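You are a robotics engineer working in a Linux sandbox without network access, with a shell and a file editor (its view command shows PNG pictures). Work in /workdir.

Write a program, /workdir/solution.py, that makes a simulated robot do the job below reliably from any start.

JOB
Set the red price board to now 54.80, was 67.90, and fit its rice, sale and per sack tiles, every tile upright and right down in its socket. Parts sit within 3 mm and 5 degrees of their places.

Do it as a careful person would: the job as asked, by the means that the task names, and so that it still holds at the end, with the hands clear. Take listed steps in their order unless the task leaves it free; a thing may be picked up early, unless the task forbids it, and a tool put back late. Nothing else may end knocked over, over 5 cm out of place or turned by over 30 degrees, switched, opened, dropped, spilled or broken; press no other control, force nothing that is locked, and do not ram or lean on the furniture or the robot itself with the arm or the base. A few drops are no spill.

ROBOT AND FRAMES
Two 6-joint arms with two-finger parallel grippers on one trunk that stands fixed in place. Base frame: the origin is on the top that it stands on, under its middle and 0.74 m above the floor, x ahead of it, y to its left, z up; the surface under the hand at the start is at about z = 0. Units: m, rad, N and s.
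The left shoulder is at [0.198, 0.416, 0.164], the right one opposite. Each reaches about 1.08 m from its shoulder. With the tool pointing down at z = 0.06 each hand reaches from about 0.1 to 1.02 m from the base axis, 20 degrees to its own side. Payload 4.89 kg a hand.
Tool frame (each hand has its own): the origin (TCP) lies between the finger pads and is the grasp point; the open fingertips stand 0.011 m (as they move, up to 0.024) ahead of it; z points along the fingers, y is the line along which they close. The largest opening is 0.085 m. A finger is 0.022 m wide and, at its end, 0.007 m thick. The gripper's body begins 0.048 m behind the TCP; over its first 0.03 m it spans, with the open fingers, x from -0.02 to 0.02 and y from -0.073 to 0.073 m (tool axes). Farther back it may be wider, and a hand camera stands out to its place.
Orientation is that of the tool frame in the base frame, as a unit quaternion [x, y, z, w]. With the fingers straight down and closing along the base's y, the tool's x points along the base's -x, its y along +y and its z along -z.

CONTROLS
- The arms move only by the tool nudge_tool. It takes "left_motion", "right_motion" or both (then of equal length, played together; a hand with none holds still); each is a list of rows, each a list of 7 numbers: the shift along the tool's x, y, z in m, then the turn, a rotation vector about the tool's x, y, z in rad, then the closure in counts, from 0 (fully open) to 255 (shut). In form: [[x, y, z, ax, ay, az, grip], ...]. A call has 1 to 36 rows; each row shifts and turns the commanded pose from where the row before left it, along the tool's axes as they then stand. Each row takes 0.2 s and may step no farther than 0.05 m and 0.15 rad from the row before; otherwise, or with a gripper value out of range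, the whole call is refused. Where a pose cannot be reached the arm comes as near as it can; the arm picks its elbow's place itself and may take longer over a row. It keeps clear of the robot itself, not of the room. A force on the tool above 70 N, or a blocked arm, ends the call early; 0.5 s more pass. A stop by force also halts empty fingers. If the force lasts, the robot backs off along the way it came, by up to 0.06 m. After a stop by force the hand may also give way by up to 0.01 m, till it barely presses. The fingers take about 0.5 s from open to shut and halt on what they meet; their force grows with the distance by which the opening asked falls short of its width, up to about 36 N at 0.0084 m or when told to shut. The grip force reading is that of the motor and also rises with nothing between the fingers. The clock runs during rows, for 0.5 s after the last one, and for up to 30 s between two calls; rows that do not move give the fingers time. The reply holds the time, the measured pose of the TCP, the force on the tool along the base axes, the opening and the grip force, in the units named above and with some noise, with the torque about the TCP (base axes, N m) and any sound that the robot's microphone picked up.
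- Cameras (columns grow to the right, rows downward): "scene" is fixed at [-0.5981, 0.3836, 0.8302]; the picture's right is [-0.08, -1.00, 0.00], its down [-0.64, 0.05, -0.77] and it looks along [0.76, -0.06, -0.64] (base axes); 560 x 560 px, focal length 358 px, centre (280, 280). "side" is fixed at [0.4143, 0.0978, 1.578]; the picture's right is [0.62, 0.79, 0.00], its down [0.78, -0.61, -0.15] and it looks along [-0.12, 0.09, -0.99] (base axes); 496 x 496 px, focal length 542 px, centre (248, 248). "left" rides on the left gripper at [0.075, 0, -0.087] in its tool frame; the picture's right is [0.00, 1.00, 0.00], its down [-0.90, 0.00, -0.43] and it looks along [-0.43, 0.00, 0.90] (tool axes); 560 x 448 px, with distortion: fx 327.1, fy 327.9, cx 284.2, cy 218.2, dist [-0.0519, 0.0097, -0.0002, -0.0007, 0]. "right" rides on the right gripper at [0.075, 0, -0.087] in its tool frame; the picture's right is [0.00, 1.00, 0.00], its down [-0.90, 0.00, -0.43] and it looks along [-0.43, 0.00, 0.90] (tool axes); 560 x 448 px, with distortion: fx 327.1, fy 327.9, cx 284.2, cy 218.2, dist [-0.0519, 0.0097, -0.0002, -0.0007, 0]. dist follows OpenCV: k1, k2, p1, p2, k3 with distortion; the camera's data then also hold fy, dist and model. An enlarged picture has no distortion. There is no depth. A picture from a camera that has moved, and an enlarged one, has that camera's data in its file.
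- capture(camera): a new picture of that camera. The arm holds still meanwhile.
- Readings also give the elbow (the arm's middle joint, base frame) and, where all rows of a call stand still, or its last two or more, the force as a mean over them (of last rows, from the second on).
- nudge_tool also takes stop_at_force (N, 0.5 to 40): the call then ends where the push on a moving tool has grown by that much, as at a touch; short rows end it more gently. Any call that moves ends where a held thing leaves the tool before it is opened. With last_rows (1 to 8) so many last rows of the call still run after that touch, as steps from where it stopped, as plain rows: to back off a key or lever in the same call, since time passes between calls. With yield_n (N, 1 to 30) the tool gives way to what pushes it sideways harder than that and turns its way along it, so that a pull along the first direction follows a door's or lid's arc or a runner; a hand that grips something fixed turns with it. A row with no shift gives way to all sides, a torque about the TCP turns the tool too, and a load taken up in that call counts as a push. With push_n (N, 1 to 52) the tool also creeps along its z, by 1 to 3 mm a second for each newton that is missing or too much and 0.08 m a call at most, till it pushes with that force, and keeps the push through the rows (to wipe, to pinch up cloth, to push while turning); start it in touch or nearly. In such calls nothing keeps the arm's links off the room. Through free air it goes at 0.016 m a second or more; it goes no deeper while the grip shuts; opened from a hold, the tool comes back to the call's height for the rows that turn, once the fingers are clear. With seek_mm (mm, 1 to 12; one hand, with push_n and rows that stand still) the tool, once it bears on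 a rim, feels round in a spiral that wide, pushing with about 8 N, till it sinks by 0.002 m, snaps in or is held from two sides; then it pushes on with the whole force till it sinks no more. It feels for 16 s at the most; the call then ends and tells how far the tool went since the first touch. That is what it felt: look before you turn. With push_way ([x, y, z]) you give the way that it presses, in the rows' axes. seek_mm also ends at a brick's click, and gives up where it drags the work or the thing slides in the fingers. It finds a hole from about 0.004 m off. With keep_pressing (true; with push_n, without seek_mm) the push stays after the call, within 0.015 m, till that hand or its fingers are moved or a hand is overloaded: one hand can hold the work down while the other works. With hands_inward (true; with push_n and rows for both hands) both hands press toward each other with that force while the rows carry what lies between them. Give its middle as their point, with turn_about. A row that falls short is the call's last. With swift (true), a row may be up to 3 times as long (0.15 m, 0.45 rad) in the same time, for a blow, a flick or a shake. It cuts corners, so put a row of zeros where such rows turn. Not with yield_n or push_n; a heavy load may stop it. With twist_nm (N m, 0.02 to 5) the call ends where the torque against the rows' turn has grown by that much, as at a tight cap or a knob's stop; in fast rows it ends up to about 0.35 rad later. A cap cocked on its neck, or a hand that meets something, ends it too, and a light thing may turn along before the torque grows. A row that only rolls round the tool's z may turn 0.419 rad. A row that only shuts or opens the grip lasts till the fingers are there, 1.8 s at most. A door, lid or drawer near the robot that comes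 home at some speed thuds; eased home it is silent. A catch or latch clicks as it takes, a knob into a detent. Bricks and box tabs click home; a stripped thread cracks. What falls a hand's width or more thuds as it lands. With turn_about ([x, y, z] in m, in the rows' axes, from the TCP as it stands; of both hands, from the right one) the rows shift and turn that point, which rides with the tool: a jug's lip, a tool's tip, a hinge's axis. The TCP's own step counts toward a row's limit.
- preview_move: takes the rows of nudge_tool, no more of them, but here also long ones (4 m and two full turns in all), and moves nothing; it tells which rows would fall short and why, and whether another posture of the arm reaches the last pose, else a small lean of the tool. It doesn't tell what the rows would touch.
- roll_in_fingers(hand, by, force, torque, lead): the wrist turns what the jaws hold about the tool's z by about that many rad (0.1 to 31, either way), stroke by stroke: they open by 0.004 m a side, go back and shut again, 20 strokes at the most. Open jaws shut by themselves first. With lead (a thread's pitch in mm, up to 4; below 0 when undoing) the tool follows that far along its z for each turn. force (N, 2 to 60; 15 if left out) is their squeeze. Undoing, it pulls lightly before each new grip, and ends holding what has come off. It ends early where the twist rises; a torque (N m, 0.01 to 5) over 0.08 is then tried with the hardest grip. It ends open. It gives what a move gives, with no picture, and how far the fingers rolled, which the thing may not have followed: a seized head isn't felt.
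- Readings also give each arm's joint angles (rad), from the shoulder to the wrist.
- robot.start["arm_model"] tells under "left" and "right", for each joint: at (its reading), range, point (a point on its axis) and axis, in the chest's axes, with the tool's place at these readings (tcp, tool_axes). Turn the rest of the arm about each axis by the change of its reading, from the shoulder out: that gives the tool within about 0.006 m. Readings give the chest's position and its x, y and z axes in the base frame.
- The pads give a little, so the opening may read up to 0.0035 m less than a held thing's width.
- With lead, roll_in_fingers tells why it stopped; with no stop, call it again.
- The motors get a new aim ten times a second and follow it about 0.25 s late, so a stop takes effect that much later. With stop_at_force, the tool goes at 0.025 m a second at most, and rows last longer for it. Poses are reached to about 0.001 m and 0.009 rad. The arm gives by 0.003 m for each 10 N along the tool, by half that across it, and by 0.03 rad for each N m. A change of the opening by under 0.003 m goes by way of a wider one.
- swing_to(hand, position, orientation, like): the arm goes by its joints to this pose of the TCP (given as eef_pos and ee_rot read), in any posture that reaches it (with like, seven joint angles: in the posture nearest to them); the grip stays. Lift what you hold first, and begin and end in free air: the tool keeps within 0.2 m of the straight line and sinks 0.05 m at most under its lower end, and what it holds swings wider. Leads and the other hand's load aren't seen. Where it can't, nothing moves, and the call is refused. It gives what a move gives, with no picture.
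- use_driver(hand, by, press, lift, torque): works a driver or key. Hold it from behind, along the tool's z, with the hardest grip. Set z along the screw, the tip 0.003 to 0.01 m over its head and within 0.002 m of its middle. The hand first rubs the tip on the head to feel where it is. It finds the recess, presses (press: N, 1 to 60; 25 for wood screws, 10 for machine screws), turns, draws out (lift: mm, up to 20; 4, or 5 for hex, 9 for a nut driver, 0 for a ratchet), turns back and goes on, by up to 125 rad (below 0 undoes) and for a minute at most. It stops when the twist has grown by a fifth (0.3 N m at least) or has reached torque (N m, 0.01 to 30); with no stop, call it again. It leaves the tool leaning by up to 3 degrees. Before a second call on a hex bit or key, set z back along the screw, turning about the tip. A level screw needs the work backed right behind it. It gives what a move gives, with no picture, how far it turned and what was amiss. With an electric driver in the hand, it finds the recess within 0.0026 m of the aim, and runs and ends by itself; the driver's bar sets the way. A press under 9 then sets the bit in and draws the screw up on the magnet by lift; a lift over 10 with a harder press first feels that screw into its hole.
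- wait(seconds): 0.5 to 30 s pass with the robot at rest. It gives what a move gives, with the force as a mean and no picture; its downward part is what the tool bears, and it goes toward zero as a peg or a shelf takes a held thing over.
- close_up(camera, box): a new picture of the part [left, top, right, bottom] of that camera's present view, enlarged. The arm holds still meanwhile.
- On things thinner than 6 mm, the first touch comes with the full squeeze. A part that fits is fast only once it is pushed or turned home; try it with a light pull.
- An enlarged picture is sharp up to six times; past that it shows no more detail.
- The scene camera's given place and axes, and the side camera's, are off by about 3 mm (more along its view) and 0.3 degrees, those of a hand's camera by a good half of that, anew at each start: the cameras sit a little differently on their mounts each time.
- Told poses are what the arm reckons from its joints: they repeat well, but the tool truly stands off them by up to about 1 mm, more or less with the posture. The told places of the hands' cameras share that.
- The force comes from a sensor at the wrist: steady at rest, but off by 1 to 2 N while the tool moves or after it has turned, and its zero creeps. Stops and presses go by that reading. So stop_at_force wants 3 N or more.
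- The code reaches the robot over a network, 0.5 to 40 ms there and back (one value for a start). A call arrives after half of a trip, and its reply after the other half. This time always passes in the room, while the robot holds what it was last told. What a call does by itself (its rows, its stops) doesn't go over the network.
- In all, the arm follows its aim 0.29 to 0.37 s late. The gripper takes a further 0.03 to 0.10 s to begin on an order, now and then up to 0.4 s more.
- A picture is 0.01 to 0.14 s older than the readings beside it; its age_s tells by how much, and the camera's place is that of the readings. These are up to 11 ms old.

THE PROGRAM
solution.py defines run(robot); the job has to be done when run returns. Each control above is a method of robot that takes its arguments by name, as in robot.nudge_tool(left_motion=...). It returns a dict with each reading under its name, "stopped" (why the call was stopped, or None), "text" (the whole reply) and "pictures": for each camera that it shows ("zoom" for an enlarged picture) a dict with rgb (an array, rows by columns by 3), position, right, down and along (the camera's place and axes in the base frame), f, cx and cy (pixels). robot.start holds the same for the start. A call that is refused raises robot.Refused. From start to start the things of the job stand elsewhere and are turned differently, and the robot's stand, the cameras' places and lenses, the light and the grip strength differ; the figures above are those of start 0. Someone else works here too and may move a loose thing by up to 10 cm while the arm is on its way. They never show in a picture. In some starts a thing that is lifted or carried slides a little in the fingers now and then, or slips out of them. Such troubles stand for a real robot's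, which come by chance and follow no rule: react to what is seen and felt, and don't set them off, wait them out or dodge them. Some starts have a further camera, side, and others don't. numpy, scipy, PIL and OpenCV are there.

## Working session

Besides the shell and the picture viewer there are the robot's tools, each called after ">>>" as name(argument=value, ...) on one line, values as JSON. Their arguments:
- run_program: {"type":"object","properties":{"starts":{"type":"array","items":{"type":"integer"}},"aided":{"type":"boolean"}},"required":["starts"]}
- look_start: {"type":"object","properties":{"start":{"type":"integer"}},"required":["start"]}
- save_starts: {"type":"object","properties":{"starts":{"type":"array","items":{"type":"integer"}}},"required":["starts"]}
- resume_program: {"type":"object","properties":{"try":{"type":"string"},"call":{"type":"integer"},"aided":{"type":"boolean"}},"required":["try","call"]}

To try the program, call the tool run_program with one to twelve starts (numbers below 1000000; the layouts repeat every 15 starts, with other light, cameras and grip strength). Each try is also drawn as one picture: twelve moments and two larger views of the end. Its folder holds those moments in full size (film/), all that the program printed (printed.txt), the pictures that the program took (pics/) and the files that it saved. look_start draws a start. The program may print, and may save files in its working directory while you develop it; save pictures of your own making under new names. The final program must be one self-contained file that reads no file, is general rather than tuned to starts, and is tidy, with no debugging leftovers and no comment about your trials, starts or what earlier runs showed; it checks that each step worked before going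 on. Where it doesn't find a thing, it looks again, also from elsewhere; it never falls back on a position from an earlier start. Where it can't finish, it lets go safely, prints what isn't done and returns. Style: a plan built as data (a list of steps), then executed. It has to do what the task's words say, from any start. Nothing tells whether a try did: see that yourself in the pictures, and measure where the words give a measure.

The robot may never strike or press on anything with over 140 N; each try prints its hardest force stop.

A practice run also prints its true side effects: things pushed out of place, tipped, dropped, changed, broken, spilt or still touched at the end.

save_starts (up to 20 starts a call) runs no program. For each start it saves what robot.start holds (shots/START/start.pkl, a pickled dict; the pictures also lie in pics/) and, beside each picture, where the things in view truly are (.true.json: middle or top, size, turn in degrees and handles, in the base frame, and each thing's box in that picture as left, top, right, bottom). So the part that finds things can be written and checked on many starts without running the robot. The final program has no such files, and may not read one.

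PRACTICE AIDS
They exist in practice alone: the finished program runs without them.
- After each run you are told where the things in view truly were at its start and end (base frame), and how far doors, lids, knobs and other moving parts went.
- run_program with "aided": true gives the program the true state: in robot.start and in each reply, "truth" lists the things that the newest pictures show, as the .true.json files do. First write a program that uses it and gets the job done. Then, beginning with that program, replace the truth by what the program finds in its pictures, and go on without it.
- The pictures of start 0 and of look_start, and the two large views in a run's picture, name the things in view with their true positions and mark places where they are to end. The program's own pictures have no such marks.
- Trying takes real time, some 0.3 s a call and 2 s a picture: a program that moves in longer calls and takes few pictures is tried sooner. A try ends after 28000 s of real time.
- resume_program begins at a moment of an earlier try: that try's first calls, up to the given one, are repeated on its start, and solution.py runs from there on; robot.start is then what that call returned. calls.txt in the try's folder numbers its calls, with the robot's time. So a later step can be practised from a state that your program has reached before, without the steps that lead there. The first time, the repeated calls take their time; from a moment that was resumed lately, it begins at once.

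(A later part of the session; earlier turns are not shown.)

```bash
cd /workdir && cat src/3_vision.py
```

```text
# ---------------------------------------------------------------------------------------------------
# Seeing
# ---------------------------------------------------------------------------------------------------

class View:
    """A picture with its camera. `mount` is how the camera sits off the place that is told."""

    def __init__(self, picture, mount, balance):
        axes = np.column_stack([picture["right"], picture["down"], picture["along"]])
        self.told = frame(Rotation.from_matrix(axes).as_matrix(), picture["position"])
        self.pose = self.told @ mount
        self.focal = np.array([picture["f"], picture.get("fy", picture["f"])])
        self.centre = np.array([picture["cx"], picture["cy"]]) - 0.5
        self.radial = np.asarray(picture.get("dist", (0, 0)))[:2]
        self.rgb = np.float32(np.asarray(picture["rgb"]) * balance)

    def project(self, points):
        local = place(inv(self.pose), points)
        flat = np.clip(local[..., :2] / np.maximum(local[..., 2:], 1e-6), -2, 2)
        square = dot(flat, flat)[..., None]
        return flat * (1 + square * (self.radial[0] + square * self.radial[1])) * self.focal + self.centre

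    def sample(self, points, blur=0.0):
        """The colours at some points; NaN outside the picture."""
        image = cv2.GaussianBlur(self.rgb, (0, 0), blur) if blur > 0.3 else self.rgb
        pixels = np.float32(self.project(points))
        colours = cv2.remap(image, pixels.reshape(len(pixels), -1, 2), None, cv2.INTER_LINEAR,
                            borderValue=(np.nan,) * 3)
        return colours.reshape(*pixels.shape[:-1], 3)

    def pixel_size(self, point):
        return norm(point - self.pose[:3, 3]) / self.focal[0]

    def flattened(self, plane, shape, cell):
        """The plane round a pose as seen from straight above, in (rows, columns) square cells."""
        rows, columns = np.indices(shape)
        points = place(plane, cell_points(rows, columns, shape, cell))
        return self.sample(points, blur=min(4.0, 0.4 * cell / self.pixel_size(plane[:3, 3])))

    def span(self, plane, limit=0.55):
        """Lower and upper corner of the part of a plane that the picture shows, in its frame."""
        camera = inv(plane) @ self.pose
        height, width = self.rgb.shape[:2]
        rays = (lattice((0, width), (0, height), (1,)) - [*self.centre, 0]) / [*self.focal, 1]
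        rays = rays @ camera[:3, :3].T
        away = np.clip(rays[:, :2] * camera[2, 3] / np.maximum(-rays[:, 2:], 1e-3), -limit, limit)
        return camera[:2, 3] + away.min(axis=0), camera[:2, 3] + away.max(axis=0)


def cell_points(rows, columns, shape, cell):
    x, y = (columns - (shape[1] - 1) / 2) * cell, ((shape[0] - 1) / 2 - rows) * cell
    return np.stack([x, y, 0 * x], axis=-1)


def hue_of(rgb):
    logs = np.log(np.asarray(rgb, np.float32) + 6)
    return logs - logs.mean(axis=-1, keepdims=True)


def colour_names(rgb):
    """The palette's name for each colour, with 'dark' for grey things and '' for what isn't seen."""
    hues, swatches = hue_of(np.nan_to_num(rgb)), hue_of([colour for _, colour in PALETTE])
    nearest = np.argmin(dot(swatches, swatches) - 2 * hues @ swatches.T, axis=-1)
    names = np.array([name for name, _ in PALETTE])[nearest]
    darkest = np.select([names == "white", names == "table"], [62, 45], 22)
    names[rgb.max(axis=-1) < darkest] = "dark"
    names[np.isnan(rgb[..., 1])] = ""
    return names


def colour_balance(views):
    """Gains for red, green and blue that give the table its colour in the palette."""
    table = np.array(PALETTE[0][1])
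    colours = np.vstack([cv2.resize(view.rgb, (70, 56), interpolation=cv2.INTER_AREA).reshape(-1, 3)
                         for view in views])
    hues = hue_of(colours)
    guesses = hues[(norm(hues - hue_of(table), axis=1) < 0.25) & (colours[:, 1] > np.median(colours[:, 1]))]
    support = max((norm(hues - guess, axis=1) < 0.04 for guess in guesses[::50]), key=colours[:, 1].dot)
    return table / np.median(colours[support], axis=0)


@lru_cache(maxsize=None)
def face_picture(tile, cell):
    """A tile's print as bright (above 0) or dark (below 0) marks, and a mask of its face."""
    fine = 0.1
    width, height = (round(side / MM / fine) for side in tile.kind.size)
    ink, face = np.zeros((height, width), np.float32), np.ones((height, width), np.float32)
    if tile.mark in LETTERING:
        pitch, drawing = LETTERING[tile.mark]
        dots = np.float32([[".+#".index(sign) / 2 for sign in line] for line in drawing.split()])
        dots = cv2.resize(dots, None, fx=pitch / fine, fy=pitch / fine)
        top, left = (height - dots.shape[0]) // 2, (width - dots.shape[1]) // 2
        ink[top:top + dots.shape[0], left:left + dots.shape[1]] = dots
    else:
        def pixels(points):
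            return np.int32((np.array(points) * [MM, -MM] / LARGE.size + 0.5) * [width, height])
        thickness = round(STROKE_WIDTH * MM / LARGE.size[0] * width)
        cv2.polylines(ink, [pixels(stroke) for stroke in STROKES[tile.mark]], False, -1, thickness)
        cv2.fillPoly(ink, [pixels(UNDERLINE)], -1)
    if tile.kind.is_round:
        face = cv2.circle(0 * face, (width // 2, height // 2), width // 2, 1, -1)
    size = tuple(round(side / cell) for side in tile.kind.size)
    return tuple(cv2.resize(image, size, interpolation=cv2.INTER_AREA) for image in (ink, face))


@lru_cache(maxsize=None)
def print_bank(kind):
    """Angles, normalised prints (mark, angle, cell), masks (angle, cell) and the side of a patch."""
    side = 2 * int((kind.size[0] if kind.is_round else np.hypot(*kind.size)) / kind.grain / 2) + 1
    angles = np.arange(0, 360, 4 if kind == LONG else 6)

    def turned(image, angle):
        middle = (np.array(image.shape[::-1]) - 1) / 2
        warp = cv2.getRotationMatrix2D(tuple(middle), float(angle), 1)
        warp[:, 2] += side // 2 - middle
        return cv2.GaussianBlur(cv2.warpAffine(image, warp, (side, side)), (0, 0), 1.2,
                                borderType=cv2.BORDER_CONSTANT).ravel()

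    faces = [face_picture(Tile(kind, mark), kind.grain) for mark in kind.marks]
    masks = np.float32([turned(faces[0][1], angle) > 0.93 for angle in angles])
    prints = np.float32([[turned(ink, angle) for angle in angles] for ink, _ in faces])
    prints = (prints - (dot(prints, masks) / masks.sum(axis=1))[..., None]) * masks
    return angles * DEG, prints / norm(prints, axis=-1, keepdims=True), masks, side


@dataclass
class Sighting:
    tile: Tile
    pose: np.ndarray
    match: float


def print_candidates(view, kind, plane, low, high, least=0.55):
    """Places in a part of a plane that look like faces of this kind, each with its best readings."""
    angles, prints, masks, side = print_bank(kind)
    plane = plane @ shift(*(low + high) / 2)
    shape = tuple(np.maximum(np.int32((high - low)[::-1] / (2 * kind.grain)), 1))
    own = np.float32(colour_names(view.flattened(plane, shape, 2 * kind.grain)) == kind.colour)
    blobs, _ = ndimage.label(ndimage.uniform_filter(own, int(0.45 * min(kind.size) / kind.grain)) > 0.3)
    found = []
    for number, box in enumerate(ndimage.find_objects(blobs), 1):
        rows, columns = np.nonzero(blobs[box] == number)
        if len(rows) > 6000:
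            continue
        middle = [(part.start + part.stop - 1) / 2 for part in box]
        local = plane @ shift(*cell_points(*np.array(middle), shape, 2 * kind.grain))
        extent = tuple(2 * (part.stop - part.start - 1) + side for part in box)
        grey = cv2.GaussianBlur(np.nan_to_num(view.flattened(local, extent, kind.grain)[..., 1]), (0, 0), 1)
        patches = np.lib.stride_tricks.sliding_window_view(grey, (side, side))[2 * rows, 2 * columns]
        patches = patches.reshape(len(rows), -1)
        spread = patches ** 2 @ masks.T - (patches @ masks.T) ** 2 / masks.sum(axis=1)
        scores = (patches @ prints.reshape(-1, side * side).T).reshape(len(rows), -1, len(angles))
        scores /= np.sqrt(np.maximum(spread, 0) + 4 * masks.sum(axis=1))[:, None]
        points = cell_points(2 * rows + side // 2, 2 * columns + side // 2, extent, kind.grain)
        best = scores.max(axis=(1, 2))
        while best.max() > least:
            near = (norm(points - points[best.argmax()], axis=1) < 0.8 * min(kind.size)) & (best > 0)
            rivals, readings = scores[near], []
            while len(readings) < 3 and rivals.max() > best.max() - 0.2:
                at, mark, angle = np.unravel_index(rivals.argmax(), rivals.shape)
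                pose = local @ shift(*points[near][at]) @ turn(z=angles[angle])
                readings.append(Sighting(Tile(kind, kind.marks[mark]), pose, rivals.max()))
                rivals[:, mark, np.abs(wrapped(angles - angles[angle])) < 30 * DEG] = -1
            found.append(readings)
            best[near] = -1
    return found


def aligned_print(view, tile, pose):
    """Slide and turn a tile's print in its plane until it lies best on the picture."""
    cell, border = tile.kind.grain / 2, 12
    ink = face_picture(tile, cell)[0]
    rim = np.int32(np.array(ink.shape) * (0.27, 0.13)) if tile.kind.is_round else (3, 3)
    ink = ink[rim[0]:-rim[0], rim[1]:-rim[1]].copy()
    grey = view.flattened(pose, tuple(np.array(ink.shape) + 2 * border), cell)[..., 1]
    try:
        match, warp = cv2.findTransformECC(
            ink, np.nan_to_num(grey), np.float32([[1, 0, border], [0, 1, border]]), cv2.MOTION_EUCLIDEAN,
            (cv2.TERM_CRITERIA_COUNT | cv2.TERM_CRITERIA_EPS, 40, 1e-5), None, 5)
    except cv2.error:
        return Sighting(tile, pose, 0.0)
    middle = (np.array(ink.shape[::-1]) - 1) / 2
    right, down = (warp @ [*middle, 1] - middle - border) * cell
    return Sighting(tile, pose @ shift(right, -down) @ turn(z=np.arctan2(warp[0, 1], warp[0, 0])), match)


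def read_tiles(view, kind, plane, reach=None, least=0.75):
    """The tiles of a kind whose faces lie in a plane, all over the picture or round its origin."""
    low, high = view.span(plane) if reach is None else (np.full(2, -reach), np.full(2, reach))
    best = [max((aligned_print(view, one.tile, one.pose) for one in readings), key=lambda one: one.match)
            for readings in print_candidates(view, kind, plane, low, high)]
    return sorted((one for one in best if one.match >= least), key=lambda one: -one.match)


def tiles_in(view, board):
    """All tiles in a picture that lie face up on the table or on the board."""
    def is_over_board(pose):
        eye, point = place(inv(board), [view.pose[:3, 3], pose[:3, 3]])
        hit = eye + (point - eye) * (eye[2] - THICKNESS / 2) / (eye[2] - point[2])
        return box_distance(hit[:2], BOARD_SIZE) < 0

    levels = ((shift(z=THICKNESS), False), (board @ shift(z=THICKNESS - SOCKET_DEPTH / 2), True))
    return [one for (plane, on_board), kind in product(levels, KINDS) for one in read_tiles(view, kind, plane)
            if is_over_board(one.pose) == on_board]


@dataclass
class Edges:
    """Edges found in a picture: rays in the camera's frame, with the model's points and normals."""
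    rays: np.ndarray
    points: np.ndarray
    normals: np.ndarray

    def misses(self, camera):
        """How far each ray passes outside its edge, with the camera's pose in the model's frame."""
        rays = self.rays @ camera[:3, :3].T
        eye = camera[:3, 3] - self.points
        return dot(eye - rays * eye[:, 2:] / rays[:, 2:], self.normals)


def find_edges(view, pose, points, normals, reach, signal):
    """Search along each normal for the first clear rise of `signal`, a function of the colours."""
    pixel = view.pixel_size(pose[:3, 3])
    step, margin = max(pixel / 3, reach / 25), 8
    across = np.arange(-int(reach / step) - margin, int(reach / step) + margin + 1) * step
    lines = points[:, None] + normals[:, None] * across[:, None]
    beside = np.cross(normals, [0, 0, 1])[:, None, None] * np.linspace(-MM, MM, 5)[:, None]
    colours = view.sample(place(pose, lines[:, :, None] + beside)).mean(axis=2)
    seen = np.isfinite(colours).all(axis=(1, 2))
    rise = ndimage.gaussian_filter1d(signal(np.nan_to_num(colours)), 2.5, axis=1, order=1)
    before, here, after = (rise[:, margin + k:k - margin] for k in (-1, 0, 1))
    peaks = (here > before) & (here >= after) & (here > np.maximum(0.45 * here.max(axis=1), 0.4)[:, None])
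    kept = np.nonzero(seen & peaks.any(axis=1))[0]
    at = kept, peaks[kept].argmax(axis=1)
    between = 0.5 * (after[at] - before[at]) / (2 * here[at] - before[at] - after[at])
    hits = points[kept] + normals[kept] * (across[at[1] + margin] + between * step)[:, None]
    return Edges(place(inv(view.pose) @ pose, hits), points[kept], normals[kept])


def robust_fit(misses, guess, doubt, tolerance):
    """The numbers that bring most `misses` within the tolerance; each is 0 give or take its doubt."""
    scaled = guess / doubt
    for _ in range(5):
        now = misses(scaled * doubt)
        slopes = np.column_stack([(misses((scaled + nudge) * doubt) - now) / 1e-3
                                  for nudge in 1e-3 * np.eye(len(doubt))])
        weighted = slopes.T / (tolerance ** 2 + now ** 2) / 4
        scaled = scaled - np.linalg.solve(weighted @ slopes + np.eye(len(doubt)), weighted @ now + scaled)
    return scaled * doubt


def tile_edges(view, kind, pose, depth, reach):
    """The silhouette of a tile whose sides show down to this depth."""
    rim, normals = outline(kind.size, kind.is_round)
    inside = view.sample(place(pose, rim - 2 * MM * normals), blur=1.0)
    inside = inside[colour_names(inside) == kind.colour]
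    body = np.median([*inside, dict(PALETTE)[kind.colour]], axis=0)
    shows_side = dot((inv(pose) @ view.pose)[:3, 3] - rim, normals) > 0

    def signal(rgb):
        return norm(np.cross(rgb, body / norm(body)), axis=-1) * (len(inside) >= 10)

    return find_edges(view, pose, rim - np.outer(shows_side, (0, 0, depth)), normals, reach, signal)


def fit_tile(views, tile, pose, doubt, depth=THICKNESS - CHAMFER):
    """A tile's pose from its silhouettes, and the share of them that was found."""
    change = np.zeros(6)
    for reach in (3.0 * MM, 1.6 * MM, 0.9 * MM):
        found = [tile_edges(view, tile.kind, pose @ moved_by(change), depth, reach) for view in views]

        def misses(step):
            into_tile = inv(pose @ moved_by(step))
            return np.concatenate([edges.misses(into_tile @ view.pose) for view, edges in zip(views, found)])

        change = robust_fit(misses, change, doubt, reach / 6)
    fitted = pose @ moved_by(change)
    if tile.kind.is_round:
        best = max((aligned_print(view, tile, fitted) for view in views), key=lambda one: one.match)
        fitted = fitted @ turn(z=step_between(fitted, best.pose)[5])
    expected = len(views) * len(outline(tile.kind.size, tile.kind.is_round)[0])
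    return fitted, np.sum(np.abs(misses(change)) < 0.4 * MM) / expected


def socket_outline(tile):
    points, normals = outline(np.array(tile.kind.size) + 2 * SOCKET_PLAY, tile.kind.is_round)
    return points + np.array([*SOCKETS[tile], 0]) * MM, normals


def board_edges(view, board, empty, reach):
    """The rims of the empty sockets and the border of the board; the normals point onto its face."""
    border, outward = outline(BOARD_SIZE, spacing=4 * MM)
    points, normals = (np.vstack(part) for part in zip((border, -outward), *map(socket_outline, empty)))
    is_border = (np.arange(len(points)) < len(border))[:, None]

    def signal(rgb):
        is_red = (rgb[..., 0] > 1.25 * rgb[..., 1]) & (rgb[..., 2] + 6 > 0.7 * rgb[..., 1])
        in_sight = is_red[:, -1:] & (is_border | (is_red.mean(axis=1, keepdims=True) > 0.9))
        return in_sight * np.where(is_border, rgb[..., 0] - rgb[..., 1], rgb[..., 0])

    return find_edges(view, board, points, normals, reach, signal)


def fit_socket(view, board, empty, tile):
    """The board's pose as one picture shows it, and the share of a socket's rim that was found."""
    doubt = np.array([3 * MM, 3 * MM, 0.6 * MM, 0.15 * DEG, 0.15 * DEG, 1 * DEG])
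    level = board @ turn(x=-BOARD_SLOPE)
    change = np.zeros(6)

    def board_after(step):
        return level @ moved_by(step) @ turn(x=BOARD_SLOPE)

    for reach in (4 * MM, 2 * MM, 1 * MM):
        edges = board_edges(view, board_after(change), empty, reach)

        def misses(step):
            return edges.misses(inv(board_after(step)) @ view.pose)

        change = robust_fit(misses, change, doubt, reach / 6)
    rim = box_distance(edges.points[:, :2] - np.array(SOCKETS[tile]) * MM, tile.kind.size) < 2 * MM
    found = np.sum(rim & (np.abs(misses(change)) < 0.4 * MM))
    return board_after(change), found / len(socket_outline(tile)[0])


def spot_board(views):
    """The rough pose of the board from the red in some pictures, or None."""
    plane, shape, cell = shift(0.3, 0.4, BOARD_HEIGHT), (240, 200), 6 * MM
    names = np.array([colour_names(view.flattened(plane, shape, cell)) for view in views])
    share = (names == "red").sum(axis=0) / (np.isin(names, ("red", "table")).sum(axis=0) + 0.5)
    is_table = np.float32((names == "table").any(axis=0))
    likeness = ndimage.uniform_filter(share, 40) * ndimage.uniform_filter(is_table, 80)
    if likeness.max() < 0.1:
        return None
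    x, y, _ = place(plane, cell_points(*np.unravel_index(likeness.argmax(), shape), shape, cell))
    border, outward = outline(BOARD_SIZE, spacing=25 * MM)
    probes = np.vstack([border + outward * away * MM for away in (-20, -8, -3, 3, 8, 20)])
    signs = np.repeat([1, 1, 1, -1, -1, -1], len(border))
    votes = [np.float32(part == "red") - np.float32(part == "table")
             for part in (colour_names(view.rgb) for view in views)]
    best = np.array([x, y, 0])
    for step, yaws in ((12 * MM, np.arange(0, 360, 8)), (4 * MM, np.arange(-9, 10, 3)),
                       (1.5 * MM, np.arange(-3, 4))):
        trials = best + lattice(np.arange(-3, 4) * step, np.arange(-3, 4) * step, yaws * DEG)
        points = np.array([place(board_at(*trial), probes) for trial in trials])
        score = sum(cv2.remap(vote, np.float32(view.project(points)), None, cv2.INTER_LINEAR) @ signs
                    for view, vote in zip(views, votes))
        best = trials[score.argmax()]
    return board_at(*best)


def fit_board_and_mount(views, rough, empty):
    """The board's pose and the camera's mount that suit pictures from several sides, and how well."""
    doubt = np.array([20 * MM, 20 * MM, 5 * DEG, 2 * MM, 2 * MM, 3 * MM, 0.3 * DEG, 0.3 * DEG, 0.3 * DEG])
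    values = np.zeros(9)

    def poses(numbers):
        return board_at(*numbers[:3] + [*rough[:2, 3], np.arctan2(rough[1, 0], rough[0, 0])]), moved_by(numbers[3:])

    for reach in np.array([9, 7, 4, 2.5, 1.5]) * MM:
        board, mount = poses(values)
        for view in views:
            view.pose = view.told @ mount
        found = [board_edges(view, board, empty, reach) for view in views]

        def misses(numbers):
            board, mount = poses(numbers)
            return np.concatenate([edges.misses(inv(board) @ view.told @ mount)
                                   for view, edges in zip(views, found)])

        values = robust_fit(misses, values, doubt, reach / 4)
    expected = len(outline(BOARD_SIZE, spacing=4 * MM)[0]) + sum(len(socket_outline(t)[0]) for t in empty)
    return *poses(values), np.sum(np.abs(misses(values)) < 0.8 * MM) / (expected * len(views))
```

```bash
cd /workdir && cat src/4_plan.py
```

```text
# ---------------------------------------------------------------------------------------------------
# The left arm's reach and the room it has
# ---------------------------------------------------------------------------------------------------

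UP = np.array([0.0, 0.0, 1.0])
DOWNWARD = turn(x=np.pi)
CAMERA = shift(0.075, 0, -0.087) @ turn(y=-25.5 * DEG) @ turn(z=90 * DEG)
SHOULDER = np.array([0.06, 0.42, 0.164])
UPPER_ARM, FOREARM, WRIST_OFFSET, WRIST_LINK, HAND_LENGTH = 0.425, 0.392, 0.134, 0.1, 0.242
JOINTS_LOW = np.array([-2.92, -1.60, 0.25, -1.10, 0.30, -3.01])
JOINTS_HIGH = np.array([2.92, 1.90, 2.83, 4.70, 2.84, 3.01])
FULL_GAP = 85 * MM
FINGER_WIDTH, FINGER_THICKNESS = 22 * MM, 8 * MM
CLUTTER_HEIGHT = 30 * MM

# The right arm's resting place and side of the table, and capsules (end, end, radius) round the left
# arm's foot, the camera mast and the resting right arm.
RIGHT_REST = shift(0.42, -0.64, 0.35) @ turn(y=np.pi)
RIGHT_SIDE = -0.25
FIXTURES = (
    ((0.06, 0.42, 0.0), (0.06, 0.42, 0.016), 0.090), ((0.06, 0.42, 0.064), (0.06, 0.42, 0.176), 0.072),
    ((0.0, 0.0, 0.0), (0.0, 0.0, 0.03), 0.052), ((0.04, 0.0, 0.06), (-0.07, 0.0, 0.12), 0.028),
    ((0.0, 0.0, 0.1), (-0.16, 0.0, 0.8), 0.018), ((0.17, -0.33, 0.16), (0.10, -0.26, 0.58), 0.07),
)
SELF_CLEARANCE = 24 * MM


def fingertip(gap):
    """How far the fingertips stand ahead of the tool's origin."""
    return np.interp(gap / MM, (0, 18, 35, 48, 58, 72, 85), (23.7, 24, 22.9, 20.9, 19.1, 15.5, 10.6)) * MM


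def finger_points(gaps):
    """Points on both fingers in the tool's frame, for each gap."""
    points = lattice(np.linspace(-0.5, 0.5, 4) * FINGER_WIDTH, (0, FINGER_THICKNESS), (0, -8 * MM, -20 * MM))
    points = points + np.c_[0 * gaps, gaps / 2, fingertip(gaps)][:, None]
    return np.concatenate([points, points * [1, -1, 1]], axis=1)


def carried(poses, points):
    """Where points that ride with the tool are, for each of its poses."""
    return points @ poses[:, :3, :3].transpose(0, 2, 1) + poses[:, None, :3, 3]


class Postures:
    """The left arm at a number of tool poses: balls that cover it, and whether it can stand so."""

    def __init__(self, poses, gaps):
        across, along, origin = (poses[:, :3, column] for column in (0, 2, 3))
        hand = origin - HAND_LENGTH * along
        x, y, _ = (hand - SHOULDER).T
        offset = WRIST_OFFSET / np.maximum(np.hypot(x, y), WRIST_OFFSET)
        heading = np.arctan2(y, x) + np.arcsin(offset)
        ahead = np.c_[np.cos(heading), np.sin(heading), 0 * heading]
        side = np.cross(ahead, UP)
        link = np.cross(side, along)
        link /= norm(link, axis=1, keepdims=True) + 1e-9
        wrist = hand - WRIST_LINK * link - WRIST_OFFSET * side
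        out, up = dot(wrist - SHOULDER, ahead), wrist[:, 2] - SHOULDER[2]
        bend = np.arccos(np.clip(
            (out ** 2 + up ** 2 - UPPER_ARM ** 2 - FOREARM ** 2) / (2 * UPPER_ARM * FOREARM), -1, 1))
        lean = np.arctan2(out, up) - np.arctan2(FOREARM * np.sin(bend), UPPER_ARM + FOREARM * np.cos(bend))
        elbow = SHOULDER + UPPER_ARM * (np.sin(lean)[:, None] * ahead + np.cos(lean)[:, None] * UP)
        pitch = lean + bend + np.arctan2(link[:, 2], dot(link, ahead))
        self.angles = np.c_[wrapped(-heading), lean, bend, wrapped(pitch - 1.8) + 1.8,
                            np.arccos(np.clip(dot(along, side), -1, 1)),
                            np.arctan2(dot(across, np.cross(along, link)), -dot(across, link))]

        def tool(x, y, z):
            return origin + x * across + np.reshape(y, (-1, 1)) * poses[:, :3, 1] + z * along

        parts = (
            (wrist - 0.021 * side, hand - WRIST_LINK * link, 0.042, 6),
            (hand - WRIST_LINK * link, hand + 0.01 * link, 0.042, 5),
            (tool(0, 0, -0.261), tool(0, 0, -0.19), 0.040, 4),
            (tool(0, 0, -0.17), tool(0, 0, -0.10), 0.045, 4),
            (tool(0, -0.048, -0.08), tool(0, 0.048, -0.08), 0.021, 5),
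            (tool(0, 0.052, -0.07), tool(0, gaps / 2 + 0.016, -0.025), 0.015, 4),
            (tool(0, -0.052, -0.07), tool(0, -gaps / 2 - 0.016, -0.025), 0.015, 4),
            (tool(-0.045, 0, -0.12), tool(0.081, 0, -0.1), 0.017, 2),
            (elbow, wrist, 0.054, 12),
        )
        self.balls = np.concatenate([np.linspace(a, b, count, axis=1) for a, b, _, count in parts], axis=1)
        self.radii = np.concatenate([[radius] * count for _, _, radius, count in parts])
        self.possible = (offset < 0.9) & np.all((self.angles > JOINTS_LOW) & (self.angles < JOINTS_HIGH), 1)
        side, elbow = side[:, None], elbow[:, None]
        upper_arm = ((SHOULDER + 0.038 * side, SHOULDER + 0.156 * side, 0.067),
                     (SHOULDER + 0.138 * side, elbow + 0.138 * side, 0.056),
                     (elbow + 0.027 * side, elbow + 0.157 * side, 0.065))
        for capsules, balls in ((FIXTURES, slice(None)), (upper_arm, slice(-parts[-1][3]))):
            for begin, end, radius in capsules:
                space = segment_distance(self.balls[:, balls], begin, end) - radius - self.radii[balls]
                self.possible &= space.min(axis=1) > SELF_CLEARANCE


def tile_points(kind):
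    """Points on the edges of a tile, in its frame."""
    rim = outline(kind.size, kind.is_round, spacing=15 * MM)[0]
    return np.vstack([rim, rim - THICKNESS * UP])


def tile_distance(points, kind, pose):
    local = place(shift(z=THICKNESS / 2) @ inv(pose), points)
    if kind.is_round:
        local = np.stack([norm(local[..., :2], axis=-1), 0 * local[..., 1], local[..., 2]], axis=-1)
    return box_distance(local, (*kind.size, THICKNESS))


class Room:
    """What has been seen: the board, the tiles, the bare table and its far edge, where a wall stands."""
    PLANE, SHAPE, CELL = shift(0.35, 0.4), (320, 220), 5 * MM

    def __init__(self):
        self.board = None
        self.tiles, self.lost_at = {}, {}
        self.cells = place(self.PLANE, cell_points(*np.indices(self.SHAPE), self.SHAPE, self.CELL))
        self.bare = np.zeros(self.SHAPE, bool)
        self.far_edge = 0.6

    def note_table(self, view):
        self.bare |= ndimage.binary_opening(
            colour_names(view.flattened(self.PLANE, self.SHAPE, self.CELL)) == "table", iterations=2)
        self.far_edge = self.cells[0, self.bare.sum(axis=0) > 30, 0].max(initial=self.far_edge)

    def note(self, tile, pose):
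        """Take in where a tile is, in place of whatever was believed to lie there."""
        self.tiles = {other: old for other, old in self.tiles.items() if norm((old - pose)[:3, 3]) > 12 * MM}
        self.tiles[tile] = pose

    def lose(self, tile, pose):
        self.tiles.pop(tile, None)
        self.lost_at[tile] = pose[:3, 3] * [1, 1, 0]

    def distance(self, points):
        """How far each point is from the board and from the tiles."""
        distance = np.full(points.shape[:-1], np.inf)
        low = points[..., 2] < 0.22
        if low.any() and self.board is not None:
            near = points[low]
            distance[low] = np.min(
                [box_distance(place(shift(z=0.05) @ inv(self.board), near), (*BOARD_SIZE, 0.1))]
                + [tile_distance(near, tile.kind, pose) for tile, pose in self.tiles.items()], axis=0)
        return distance

    def allows(self, poses, gaps, margin, load=None, floor=2 * MM):
        """For each tool pose: can the arm stand there, with fingers and load a margin clear of things?"""
        poses = np.reshape(poses, (-1, 4, 4))
        gaps = np.broadcast_to(gaps, len(poses))
        arm = Postures(poses, gaps)
        x, y, z = arm.balls.transpose(2, 0, 1)
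        fine = arm.possible & np.all((x + arm.radii < self.far_edge) & (y - arm.radii > RIGHT_SIDE)
                                     & (z - arm.radii > 10 * MM), axis=1)
        points = carried(poses[fine], finger_points(gaps[fine]))
        if load is not None:
            points = np.concatenate([points, carried(poses[fine], load)], axis=1)
        space = np.min([self.distance(points) - margin, points[..., 2] - floor]
                       + [segment_distance(points, a, b) - radius - 15 * MM for a, b, radius in FIXTURES], 0)
        body = self.distance(arm.balls[fine]) - arm.radii - margin
        fine[fine] = np.all(space > 0, axis=1) & np.all(body > 2 * MM, axis=1)
        return fine

    def free_spots(self, kind, near):
        """Places on the bare table with room for a tile and the fingers, the nearest first."""
        needed = norm(kind.size) / 2 + 20 * MM
        spots = self.cells[::6, ::6][ndimage.distance_transform_edt(self.bare)[::6, ::6] * self.CELL > needed]
        spots = spots[self.distance(spots + THICKNESS * UP) > needed]
        return spots[np.argsort(norm(spots - near, axis=1))]


# ---------------------------------------------------------------------------------------------------
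# Choosing routes, looks and grips
# ---------------------------------------------------------------------------------------------------

def sweep(start, goal, extra_turns, ring):
    """Poses from start to goal round the arm's foot, spinning about the vertical, by way of a ring."""
    ends = np.array([start[:3, 3], goal[:3, 3]]) - SHOULDER
    time = np.linspace(0, 1, 33)
    bulge = np.minimum(1, 4 * np.minimum(time, 1 - time)) if ring else 0
    progress = np.clip(1.5 * time - 0.25, 0, 1) if ring else time
    radius, azimuth, height = (np.interp(progress, (0, 1), pair) for pair in (
        norm(ends[:, :2], axis=1), np.arctan2(ends[:, 1], ends[:, 0]), ends[:, 2]))
    radius += bulge * (ring - radius)
    change = goal @ inv(start)
    spin = np.arctan2(change[1, 0] - change[0, 1], change[0, 0] + change[1, 1])
    spin -= np.copysign(2 * np.pi, spin) * extra_turns
    tilt = step_between(start, turn(z=-spin) @ goal)[3:]
    path = np.array([turn(z=share * spin) @ start @ turn(*share * tilt) for share in progress])
    path[:, :3, 3] = SHOULDER + np.c_[radius * np.cos(azimuth), radius * np.sin(azimuth), height]
    return path


def direct_routes(room, start, goal, gap, load):
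    """Paths between two poses that stay low but clear of everything."""
    def is_clear(path):
        return room.allows(resampled(path, 12 * MM, 4 * DEG)[1:], gap, 5 * MM, load).all()

    if is_near(start, goal, 30 * MM, 20 * DEG) and is_clear([start, goal]):
        yield [start, goal]
    for ring, lowest, extra_turns in product((0, 0.33, 0.43), (0, 0.15), (0, 1, -1)):
        path = sweep(start, goal, extra_turns, ring)
        if np.abs(np.diff(Postures(path, gap).angles, axis=0)).max() > 2:
            continue
        lifts, blocked = np.full(len(path), lowest, float), np.ones(len(path), bool)
        while blocked.any() and lifts.max() < lowest + 0.2:
            trial = [shift(z=lift) @ pose for lift, pose in zip(lifts[blocked], path[blocked])]
            blocked[blocked] = ~room.allows(trial, gap, 25 * MM, load, floor=CLUTTER_HEIGHT + 15 * MM)
            lifts[blocked] += 15 * MM
        lifts = np.max(lifts - 0.8 * norm(path[:, None, :3, 3] - path[:, :3, 3], axis=-1), axis=1)
        path = [start, *(shift(z=lift) @ pose for lift, pose in zip(lifts, path)), goal]
        if not blocked.any() and is_clear(path):
            yield path


def routes(room, start, goal, gap, load=None):
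    """The direct routes, then those that stop over in the open with the tool upright."""
    yield from direct_routes(room, start, goal, gap, load)
    for end, yaw in product((start, goal), (180, 270, 90)):
        x, y, _ = end[:3, 3] - SHOULDER
        upright = shift(*SHOULDER) @ turn(z=np.clip(np.arctan2(y, x), -0.8, 1.5)) @ shift(0.38) @ turn(z=yaw * DEG) @ DOWNWARD
        legs = [next(direct_routes(room, *leg, gap, load), None) for leg in ((start, upright), (upright, goal))]
        if all(legs):
            yield legs[0] + legs[1]


def viewpoints(room, point, distance, side, slant):
    """Tool poses from which the camera looks at a point, first those from this side and at this slant."""
    bearing = 18 * DEG
    eye = turn(y=bearing) @ shift(*-CAMERA[:3, 3])
    choices = np.array(list(product((0, 15, -15), range(-150, 181, 30)))) * DEG
    choices = choices[np.argsort(np.abs(choices) @ [2.9, 1], kind="stable")]
    poses = np.array([shift(*point) @ turn(z=side + yaw) @ turn(y=slant + tilt) @ shift(z=distance)
                      @ DOWNWARD @ eye for tilt, yaw in choices])
    return poses[room.allows(poses, FULL_GAP, 25 * MM)]


@dataclass(frozen=True, eq=False)
class Grip:
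    """The tool's pose in the frame of a tile, the tile's width there and the gap to come in with."""
    hold: np.ndarray
    width: float
    opening: float


@lru_cache(maxsize=None)
def grips(kind, leans, bite):
    """Ways to take a tile by its sides with the fingers' lowest corner `bite` below its face."""
    found = []
    angles = range(0, 360, 15 if kind.is_round else 90)
    for offset, slack, lean, angle in product((0, -0.2, 0.2, -0.35, 0.35), (5 * MM, 3 * MM), leans, angles):
        width, length = kind.size if angle % 180 else kind.size[::-1]
        if width < FULL_GAP - 2 * slack and not (kind.is_round and offset):
            slant = np.sin(lean * DEG) * FINGER_WIDTH / 2
            tips = turn(z=angle * DEG) @ DOWNWARD @ shift(slant + offset * length, 0, bite - abs(slant))
            found.append(Grip(tips @ turn(y=lean * DEG) @ shift(z=-fingertip(width)), width, width + 2 * slack))
    return found


RELEASE_SLACK = 5 * MM


def way_out(tool):
    """From a grip: the pose just above the tile, and the one farther back from which it is looked at."""
    above = shift(z=24 * MM) @ tool
    return above, shift(z=8 * MM) @ above @ shift(z=-35 * MM)


def usable(room, pose, candidates):
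    """Those grips with which a tile can be taken up from a pose or laid down at it."""
    if not candidates:
        return []
    tools = pose @ np.array([grip.hold for grip in candidates])
    gaps = np.array([grip.opening for grip in candidates])
    fine = room.allows(tools, gaps, 1 * MM)
    for poses, margin in zip(way_out(tools), (2 * MM, 6 * MM)):
        fine[fine] = room.allows(poses[fine], gaps[fine], margin)
    return [grip for grip, good in zip(candidates, fine) if good]


def beside_socket(tile, board):
    """Where a tile is held so that the camera sees it together with its socket."""
    return seat_of(tile, board) @ shift(0, tile.kind.size[1] + 22 * MM, 34 * MM)


def can_seat(room, tile, holds, widths):
    """For each hold: can the tile be brought to its socket, put in and let go?"""
    seat, holds, widths = seat_of(tile, room.board), np.array(holds), np.array(widths)
    return (room.allows(seat @ shift(z=4 * MM) @ holds, widths + RELEASE_SLACK, 1 * MM)
            & room.allows(seat @ shift(z=34 * MM) @ holds, widths, 6 * MM)
            & room.allows(beside_socket(tile, room.board) @ holds, widths, 6 * MM))


def seating_grips(room, tile):
    candidates = grips(tile.kind, (0, 10, -10) if tile.kind == LONG else (20, 10, 28, 35, 0, 42, 48, 54), 8 * MM)
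    fine = can_seat(room, tile, [grip.hold for grip in candidates], [grip.width for grip in candidates])
    return [grip for grip, good in zip(candidates, fine) if good]


def carrying_grips(kind):
    return grips(kind, (0, 15, -15, 30, -30, 42, 52, -42), 12 * MM)


def stopovers(room, tile, near, arriving):
    """Poses on the table that suit one of the arriving grips and also a grip for seating the tile."""
    leaving = seating_grips(room, tile)[:8]
    for spot in islice(room.free_spots(tile.kind, near), 25):
        poses = [shift(*spot[:2], THICKNESS) @ turn(z=yaw * DEG) for yaw in range(0, 360, 20)]
        onward = np.array([bool(usable(room, pose, leaving)) for pose in poses])
        for index in np.nonzero(onward & np.roll(onward, 1) & np.roll(onward, -1))[0]:
            for grip in usable(room, poses[index], arriving)[:1]:
                yield grip, poses[index]
```

```bash
cd /workdir && cat src/5_act.py src/6_job.py
```

```text
# ---------------------------------------------------------------------------------------------------
# Moving the left hand
# ---------------------------------------------------------------------------------------------------

ROWS_PER_CALL = 36


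class Setback(Exception):
    """Something didn't go as planned."""


def measured_pose(reply, side):
    return frame(Rotation.from_quat(reply[side + "_ee_rot"]).as_matrix(), reply[side + "_eef_pos"])


def rows_along(path, gap):
    closure = float(np.clip(255 * (1 - gap / FULL_GAP), 0, 255))
    return [[*step_between(here, there).tolist(), closure] for here, there in zip(path, path[1:])]


class Hand:
    """The left hand, its camera and the tile that it holds."""

    def __init__(self, robot, room):
        self.robot, self.room = robot, room
        self.aim = self.pose = measured_pose(robot.start, "left")
        self.gap = self.asked_gap = robot.start["left_finger_gap"]
        self.mount, self.balance = np.eye(4), np.ones(3)
        self.finder = View(robot.start["pictures"]["left"], self.mount, self.balance)
        self.tile = self.grip = self.hold = None

    def follow(self, path, **options):
        """Run along a path that begins at the present aim; returns why it was stopped, or None."""
        for first in range(0, len(path) - 1, ROWS_PER_CALL):
            part = path[first:first + ROWS_PER_CALL + 1]
            reply = self.robot.nudge_tool(left_motion=rows_along(part, self.asked_gap), **options)
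            self.pose, self.gap = measured_pose(reply, "left"), reply["left_finger_gap"]
            # The arm settles within half a millimetre of its aim; a stop moves the aim to the arm.
            here, lag = self.pose[:3, 3], Rotation.from_matrix(part[-1][:3, :3] @ self.pose[:3, :3].T)
            self.aim = turn(*np.clip(lag.as_rotvec(), -0.005, 0.005)) @ self.pose
            self.aim[:3, 3] = np.clip(part[-1][:3, 3], here - 0.6 * MM, here + 0.6 * MM)
            if self.tile and self.gap < self.grip.width - 6 * MM:
                tile, self.tile = self.tile, None
                self.room.lose(tile, self.pose)
                raise Setback(f"the {tile} slipped out of the fingers")
            if reply["stopped"]:
                return reply["stopped"]
        return None

    def move(self, *poses, step=45 * MM):
        """Go through free air by way of some poses."""
        stopped = self.follow([*resampled([self.aim, *poses], step, 0.13, eased=True), poses[-1]])
        if stopped or not is_near(self.pose, poses[-1], 8 * MM, 3 * DEG):
            raise Setback(stopped or "the arm fell short")
        if not is_near(self.aim, poses[-1], 0.6 * MM, 0.4 * DEG):
            self.follow([self.aim, poses[-1], poses[-1]])

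    def can_follow(self, *poses):
        path = resampled([self.aim, *poses], 45 * MM, 0.13)
        path = path[np.linspace(0, len(path) - 1, min(len(path), ROWS_PER_CALL + 1)).astype(int)]
        return "fall short" not in self.robot.preview_move(left_motion=rows_along(path, self.asked_gap))["text"]

    def travel(self, goals, gap=None):
        """Go to the first of the goals that a clear route leads to."""
        self.asked_gap = gap or self.asked_gap
        load = place(inv(self.hold), tile_points(self.tile.kind)) if self.tile else None
        for goal in goals:
            for path in islice(routes(self.room, self.aim, goal, gap or self.gap, load), 6):
                if self.can_follow(*path[1:]):
                    return self.move(*path[1:])
                DEBUG("preview refused")
        raise Setback("there is no clear route")

    def lower(self, goal, step, force):
        """Creep to a pose; returns whether something was touched on the way."""
        return bool(self.follow(resampled([self.aim, goal], step, 0.02), stop_at_force=force))

    def height_over(self, pose):
        """How far the held tile is above a pose."""
        return step_between(pose, self.pose @ inv(self.hold))[2]

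    def seek(self, way):
        """Push the held tile this way (base axes), feeling round until it sinks in."""
        self.follow([self.aim] * 6, push_n=10, seek_mm=4, push_way=(way @ self.aim[:3, :3]).tolist())

    def back_off(self):
        """Rise out from among the things, if the hand is down there."""
        if not self.room.allows(self.aim, self.gap, 12 * MM, floor=CLUTTER_HEIGHT + 10 * MM)[0]:
            self.follow(resampled([self.aim, *way_out(self.aim)], 15 * MM, 0.1))

    def set_gap(self, gap):
        self.asked_gap = gap
        self.follow([self.aim] * 4)

    def let_go(self, *way_out):
        self.tile = None
        self.set_gap(self.grip.width + RELEASE_SLACK)
        self.move(*way_out, step=15 * MM)

    def picture(self, points=None):
        """The camera's whole view, or an enlarged picture of the part of it round some points."""
        if points is None:
            return View(self.robot.capture(camera="left")["pictures"]["left"], self.mount, self.balance)
        self.finder.pose = self.pose @ CAMERA
        pixels = self.finder.project(points)
        size = np.array(self.finder.rgb.shape[1::-1])
        low = np.clip(pixels.min(axis=0), 0, size - 100)
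        reply = self.robot.close_up(camera="left", box=np.r_[low, np.clip(pixels.max(axis=0), low + 100, size)].tolist())
        return View(reply["pictures"]["zoom"], self.mount, self.balance)

    def face(self, point, distance, side, slant=0.0):
        """Bring the camera to look at a point from about this distance, side and slant."""
        self.travel((pose for scale in (1, 1.3, 1.7) for pose in
                     viewpoints(self.room, point, scale * distance, side, slant)[:3]), FULL_GAP)


# ---------------------------------------------------------------------------------------------------
# The steps of the job
# ---------------------------------------------------------------------------------------------------

SURVEY_POINTS = ((0.13, 0.76, 0), (0.45, 0.78, 0), (0.42, 0.44, 0), (0.45, 0.12, 0), (0.14, 0.16, 0))
SURVEY_SIDES = np.array([180, 240, 120]) * DEG
BOARD_VIEWS = np.array([(270, 28), (180, 0), (110, 28)]) * DEG

# How far a tile may be off the pose that its print suggests: lying flat, and lying anyhow.
DOUBT_FLAT = np.array([3 * MM, 3 * MM, 0.02 * MM, 0.02 * DEG, 0.02 * DEG, 3 * DEG])
DOUBT_FREE = np.array([3 * MM, 3 * MM, 3 * MM, 3 * DEG, 3 * DEG, 3 * DEG])


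def surroundings(pose, radius):
    return place(pose, outline((2 * radius, 2 * radius), is_round=True, spacing=radius / 3)[0])


class Job:
    def __init__(self, robot):
        self.robot, self.room = robot, Room()
        self.hand = Hand(robot, self.room)
        self.sides = cycle(SURVEY_SIDES)
        self.seated = set()
        self.failed_grips = set()
        self.board_is_known = False

    def rest_right_arm(self):
        here = measured_pose(self.robot.wait(seconds=0.5), "right")
        path = resampled([here, RIGHT_REST], 45 * MM, 0.13, eased=True)[:ROWS_PER_CALL + 1]
        reply = self.robot.nudge_tool(right_motion=rows_along(path, FULL_GAP))
        if not is_near(measured_pose(reply, "right"), RIGHT_REST, 20 * MM, 10 * DEG):
            raise Setback("the right arm didn't get to its resting place")

    def survey(self):
        hand, room, side, views = self.hand, self.room, next(self.sides), []
        for point in SURVEY_POINTS:
            hand.face(point, 0.38, side)
            views.append(hand.picture())
        gains = colour_balance(views)
        hand.balance = hand.balance * gains
        for view in views:
            view.rgb *= gains
            room.note_table(view)
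        rough = spot_board(views)
        if rough is None:
            raise Setback("the board is not in sight")
        self.note_board(rough)
        views += self.measure_board()
        for view in views:
            view.pose = view.told @ hand.mount
        self.note_tiles(views, wanted=SOCKETS)
        DEBUG("survey", room.far_edge, len(room.tiles))

    def empty_sockets(self):
        return [tile for tile in SOCKETS if tile not in self.seated]

    def note_board(self, board):
        self.room.board = board
        for tile in self.seated:
            self.room.note(tile, seat_of(tile, board))

    def note_tiles(self, views, wanted):
        """Take in the tiles that are clearly read, and also faint readings of the wanted ones."""
        sightings = [one for view in views for one in tiles_in(view, self.room.board)]
        for one in sorted(sightings, key=lambda one: one.match):
            if one.tile not in self.seated and (one.match > 0.9 or one.tile in wanted):
                self.room.note(one.tile, one.pose)
        self.note_board(self.room.board)

    def measure_board(self):
        """Look at the board from several sides, which also tells how the camera sits on the hand."""
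        views = []
        for side, slant in BOARD_VIEWS:
            self.hand.face(self.room.board[:3, 3], 0.33, side, slant)
            views.append(self.hand.picture(place(self.room.board, outline(BOARD_SIZE + 30 * MM)[0])))
        board, mount, quality = fit_board_and_mount(views, self.room.board, self.empty_sockets())
        DEBUG("board", board, step_between(np.eye(4), mount) / MM, quality)
        self.board_is_known = quality > 0.4
        if not self.board_is_known:
            raise Setback("the board isn't where it was thought to be")
        self.hand.mount = mount
        self.note_board(board)
        return views

    def find(self, tile):
        """A tile's pose. If that isn't known, look where the tile was lost and then everywhere."""
        room = self.room
        if tile not in room.tiles:
            self.failed_grips.clear()
            side = next(self.sides)
            for point in (room.lost_at.get(tile, room.board[:3, 3]), *SURVEY_POINTS):
                self.hand.face(point, 0.36, side)
                self.note_tiles([self.hand.picture()], wanted=[tile])
                if tile in room.tiles:
                    DEBUG("found", tile, room.tiles[tile])
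                    break
            else:
                raise Setback(f"the {tile} is not in sight")
        return room.tiles[tile]

    def examine(self, tile):
        """Measure a tile closely from where the hand is."""
        room, expected = self.room, self.room.tiles[tile]
        room.lose(tile, expected)
        view = self.hand.picture(surroundings(expected, max(tile.kind.size) / 2 + 50 * MM))
        self.note_tiles([view], wanted=[tile])
        if tile not in room.tiles:
            raise Setback(f"the {tile} is no longer where it was")
        pose = room.tiles[tile]
        fitted, share = fit_tile([view], tile, pose, DOUBT_FLAT if pose[2, 2] > 0.999 else DOUBT_FREE)
        DEBUG("examine", tile, expected, pose, fitted, share)
        if share > 0.4:
            room.note(tile, fitted)
        return room.tiles[tile]

    def choose_grip(self, tile, pose):
        """A grip for a tile, and the pose to lay it down at if it can't be seated with that grip."""
        def untried(candidates):
            return usable(self.room, pose, [grip for grip in candidates if (tile, grip) not in self.failed_grips])

        for grip in untried(seating_grips(self.room, tile)):
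            return grip, None
        for grip, stopover in stopovers(self.room, tile, pose[:3, 3], untried(carrying_grips(tile.kind))[:12]):
            return grip, stopover
        self.room.lose(tile, pose)
        raise Setback(f"there is no way to grip the {tile}")

    def pick(self, tile, grip):
        hand, expected = self.hand, self.room.tiles[tile]
        self.failed_grips.add((tile, grip))
        hand.travel([way_out(expected @ grip.hold)[1]], grip.opening)
        pose = self.examine(tile)
        tool = pose @ grip.hold
        above, back = way_out(tool)
        if not is_near(expected, pose, 12 * MM, 15 * DEG):
            self.failed_grips.clear()
            raise Setback(f"the {tile} lies otherwise than it did")
        if not (usable(self.room, pose, [grip]) and hand.can_follow(back, above, tool)):
            raise Setback(f"there is no room for this grip on the {tile}")
        hand.move(above, step=25 * MM)
        if hand.lower(tool, 3 * MM, 6):
            raise Setback(f"the fingers met something beside the {tile}")
        hand.set_gap(grip.width - 12 * MM)
        self.room.lose(tile, pose)
        if not -4.5 * MM < hand.gap - grip.width < 2 * MM:
            DEBUG("gap", (hand.gap - grip.width) / MM)
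            hand.set_gap(grip.opening)
            hand.move(above, back)
            raise Setback(f"the fingers didn't close on the {tile}")
        self.failed_grips.clear()
        hand.tile, hand.grip, hand.hold = tile, grip, grip.hold
        hand.move(above, back, step=20 * MM)

    def lay_down(self, pose):
        hand, tile = self.hand, self.hand.tile
        tool = pose @ hand.grip.hold
        above, back = way_out(tool)
        hand.travel([back])
        hand.move(above, step=25 * MM)
        hand.lower(shift(z=-4 * MM) @ tool, 2 * MM, 5)
        DEBUG("laid", pose, hand.pose @ inv(hand.grip.hold))
        self.room.note(tile, pose)
        hand.let_go(above, back)

    def free_hand(self):
        """Get the hand empty and into the open, whatever it was doing."""
        hand = self.hand
        hand.back_off()
        if hand.tile:
            for _, pose in stopovers(self.room, hand.tile, hand.pose[:3, 3], [hand.grip]):
                return self.lay_down(pose)
            raise Setback(f"there is no place to lay the {hand.tile} down")

    def measure_in_hand(self, view):
        """Take the tile's pose in the fingers from a picture."""
        hand, tile = self.hand, self.hand.tile
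        expected = hand.pose @ inv(hand.hold)
        readings = [one for one in read_tiles(view, tile.kind, expected, 30 * MM, 0.55)
                    if one.tile == tile and is_near(expected, one.pose, 25 * MM, 20 * DEG)]
        if not readings:
            raise Setback(f"the {tile} can't be made out in the fingers")
        doubt = np.r_[DOUBT_FREE[:3], (0.7 + 3 * np.abs(hand.hold[:3, 1])) * DEG]
        guess = frame(expected[:3, :3], readings[0].pose[:3, 3])
        pose, share = fit_tile([view], tile, guess, doubt)
        DEBUG("inhand", tile, expected, readings[0].pose, pose, share, readings[0].match)
        if share < 0.3:
            raise Setback(f"the {tile} can't be measured in the fingers")
        hand.hold = inv(pose) @ hand.pose

    def sight_socket(self):
        """Hold the tile beside its socket and measure both in one picture."""
        hand, room, tile = self.hand, self.room, self.hand.tile
        beside = beside_socket(tile, room.board)
        hand.travel([beside @ hand.grip.hold])
        rim = outline(np.add(tile.kind.size, 30 * MM))[0]
        view = hand.picture(np.vstack([place(beside, rim), place(seat_of(tile, room.board), rim)]))
        board, share = fit_socket(view, room.board, self.empty_sockets(), tile)
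        DEBUG("socket", seat_of(tile, room.board), seat_of(tile, board), share)
        if share < 0.25:
            self.board_is_known = False
            raise Setback(f"the socket of the {tile} can't be made out")
        self.note_board(board)
        self.measure_in_hand(view)

    def insert(self):
        hand, tile = self.hand, self.hand.tile
        for _ in range(3):
            self.sight_socket()
            seat = seat_of(tile, self.room.board)
            high, low, home, beyond = (seat @ shift(z=height * MM) @ hand.hold for height in (34, 18, 0, -5))
            if not hand.can_follow(high, home):
                raise Setback(f"the socket is out of reach as the {tile} is held")
            hand.move(high, low, step=20 * MM)
            hand.lower(beyond, 1.2 * MM, 9)
            DEBUG("lowered", seat, hand.pose @ inv(hand.hold))
            if hand.height_over(seat) > 1.5 * MM:
                hand.seek(-seat[:3, 2])
                DEBUG("sought", seat, hand.pose @ inv(hand.hold))
            if hand.height_over(seat) < 3.5 * MM:
                self.room.note(tile, seat)
                return hand.let_go(high)
            hand.move(high, step=20 * MM)
        raise Setback(f"the {tile} doesn't go down into its socket")

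    def check_release(self, tile):
        """See that a tile has stayed in its socket, the right way up."""
        seat = seat_of(tile, self.room.board)
        view = self.hand.picture(surroundings(seat, max(tile.kind.size) / 2 + 20 * MM))
        readings = [one for one in read_tiles(view, tile.kind, seat, 30 * MM, 0.6) if one.tile == tile]
        DEBUG("released", seat, *(x for one in readings for x in (one.pose, one.match)))
        if not (readings and is_near(seat, readings[0].pose, 3 * MM, 5 * DEG)):
            self.room.lose(tile, seat)
            raise Setback(f"the {tile} doesn't sit in its socket")
        self.seated.add(tile)

    def fit(self, tile):
        self.free_hand()
        if not self.board_is_known:
            self.survey()
        for _ in range(4):
            grip, stopover = self.choose_grip(tile, self.find(tile))
            DEBUG("grip", tile, grip, stopover is not None)
            self.pick(tile, grip)
            if stopover is None:
                self.insert()
                return self.check_release(tile)
            self.lay_down(stopover)
        raise Setback(f"no grip on the {tile} suits its socket")

    def inspect(self):
        self.free_hand()
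        views = self.measure_board()
        for view in views:
            seen, _ = fit_socket(view, self.room.board, self.empty_sockets(), next(iter(SOCKETS)))
            view.pose = self.room.board @ inv(seen) @ view.pose
        for tile in SOCKETS:
            seat = seat_of(tile, self.room.board)
            pose, share = fit_tile(views, tile, seat, DOUBT_FREE, THICKNESS - SOCKET_DEPTH)
            DEBUG("inspect", tile, seat, pose, share, *(aligned_print(view, tile, pose).match for view in views))


@dataclass(frozen=True)
class Step:
    aim: str
    action: Callable
    arguments: tuple = ()
    tries: int = 3


PLAN = [
    Step("rest the right arm", Job.rest_right_arm),
    Step("find the board and the tiles", Job.survey),
    *(Step(f"fit the {tile}", Job.fit, (tile,), tries=8) for tile in SOCKETS),
    Step("inspect the board", Job.inspect),
]


def run(robot):
    job = Job(robot)
    for step in PLAN:
        for _ in range(step.tries):
            try:
                step.action(job, *step.arguments)
                break
            except (Setback, robot.Refused) as trouble:
                print(f"{trouble}")
        else:
            print(f"Not done: {step.aim}")
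```

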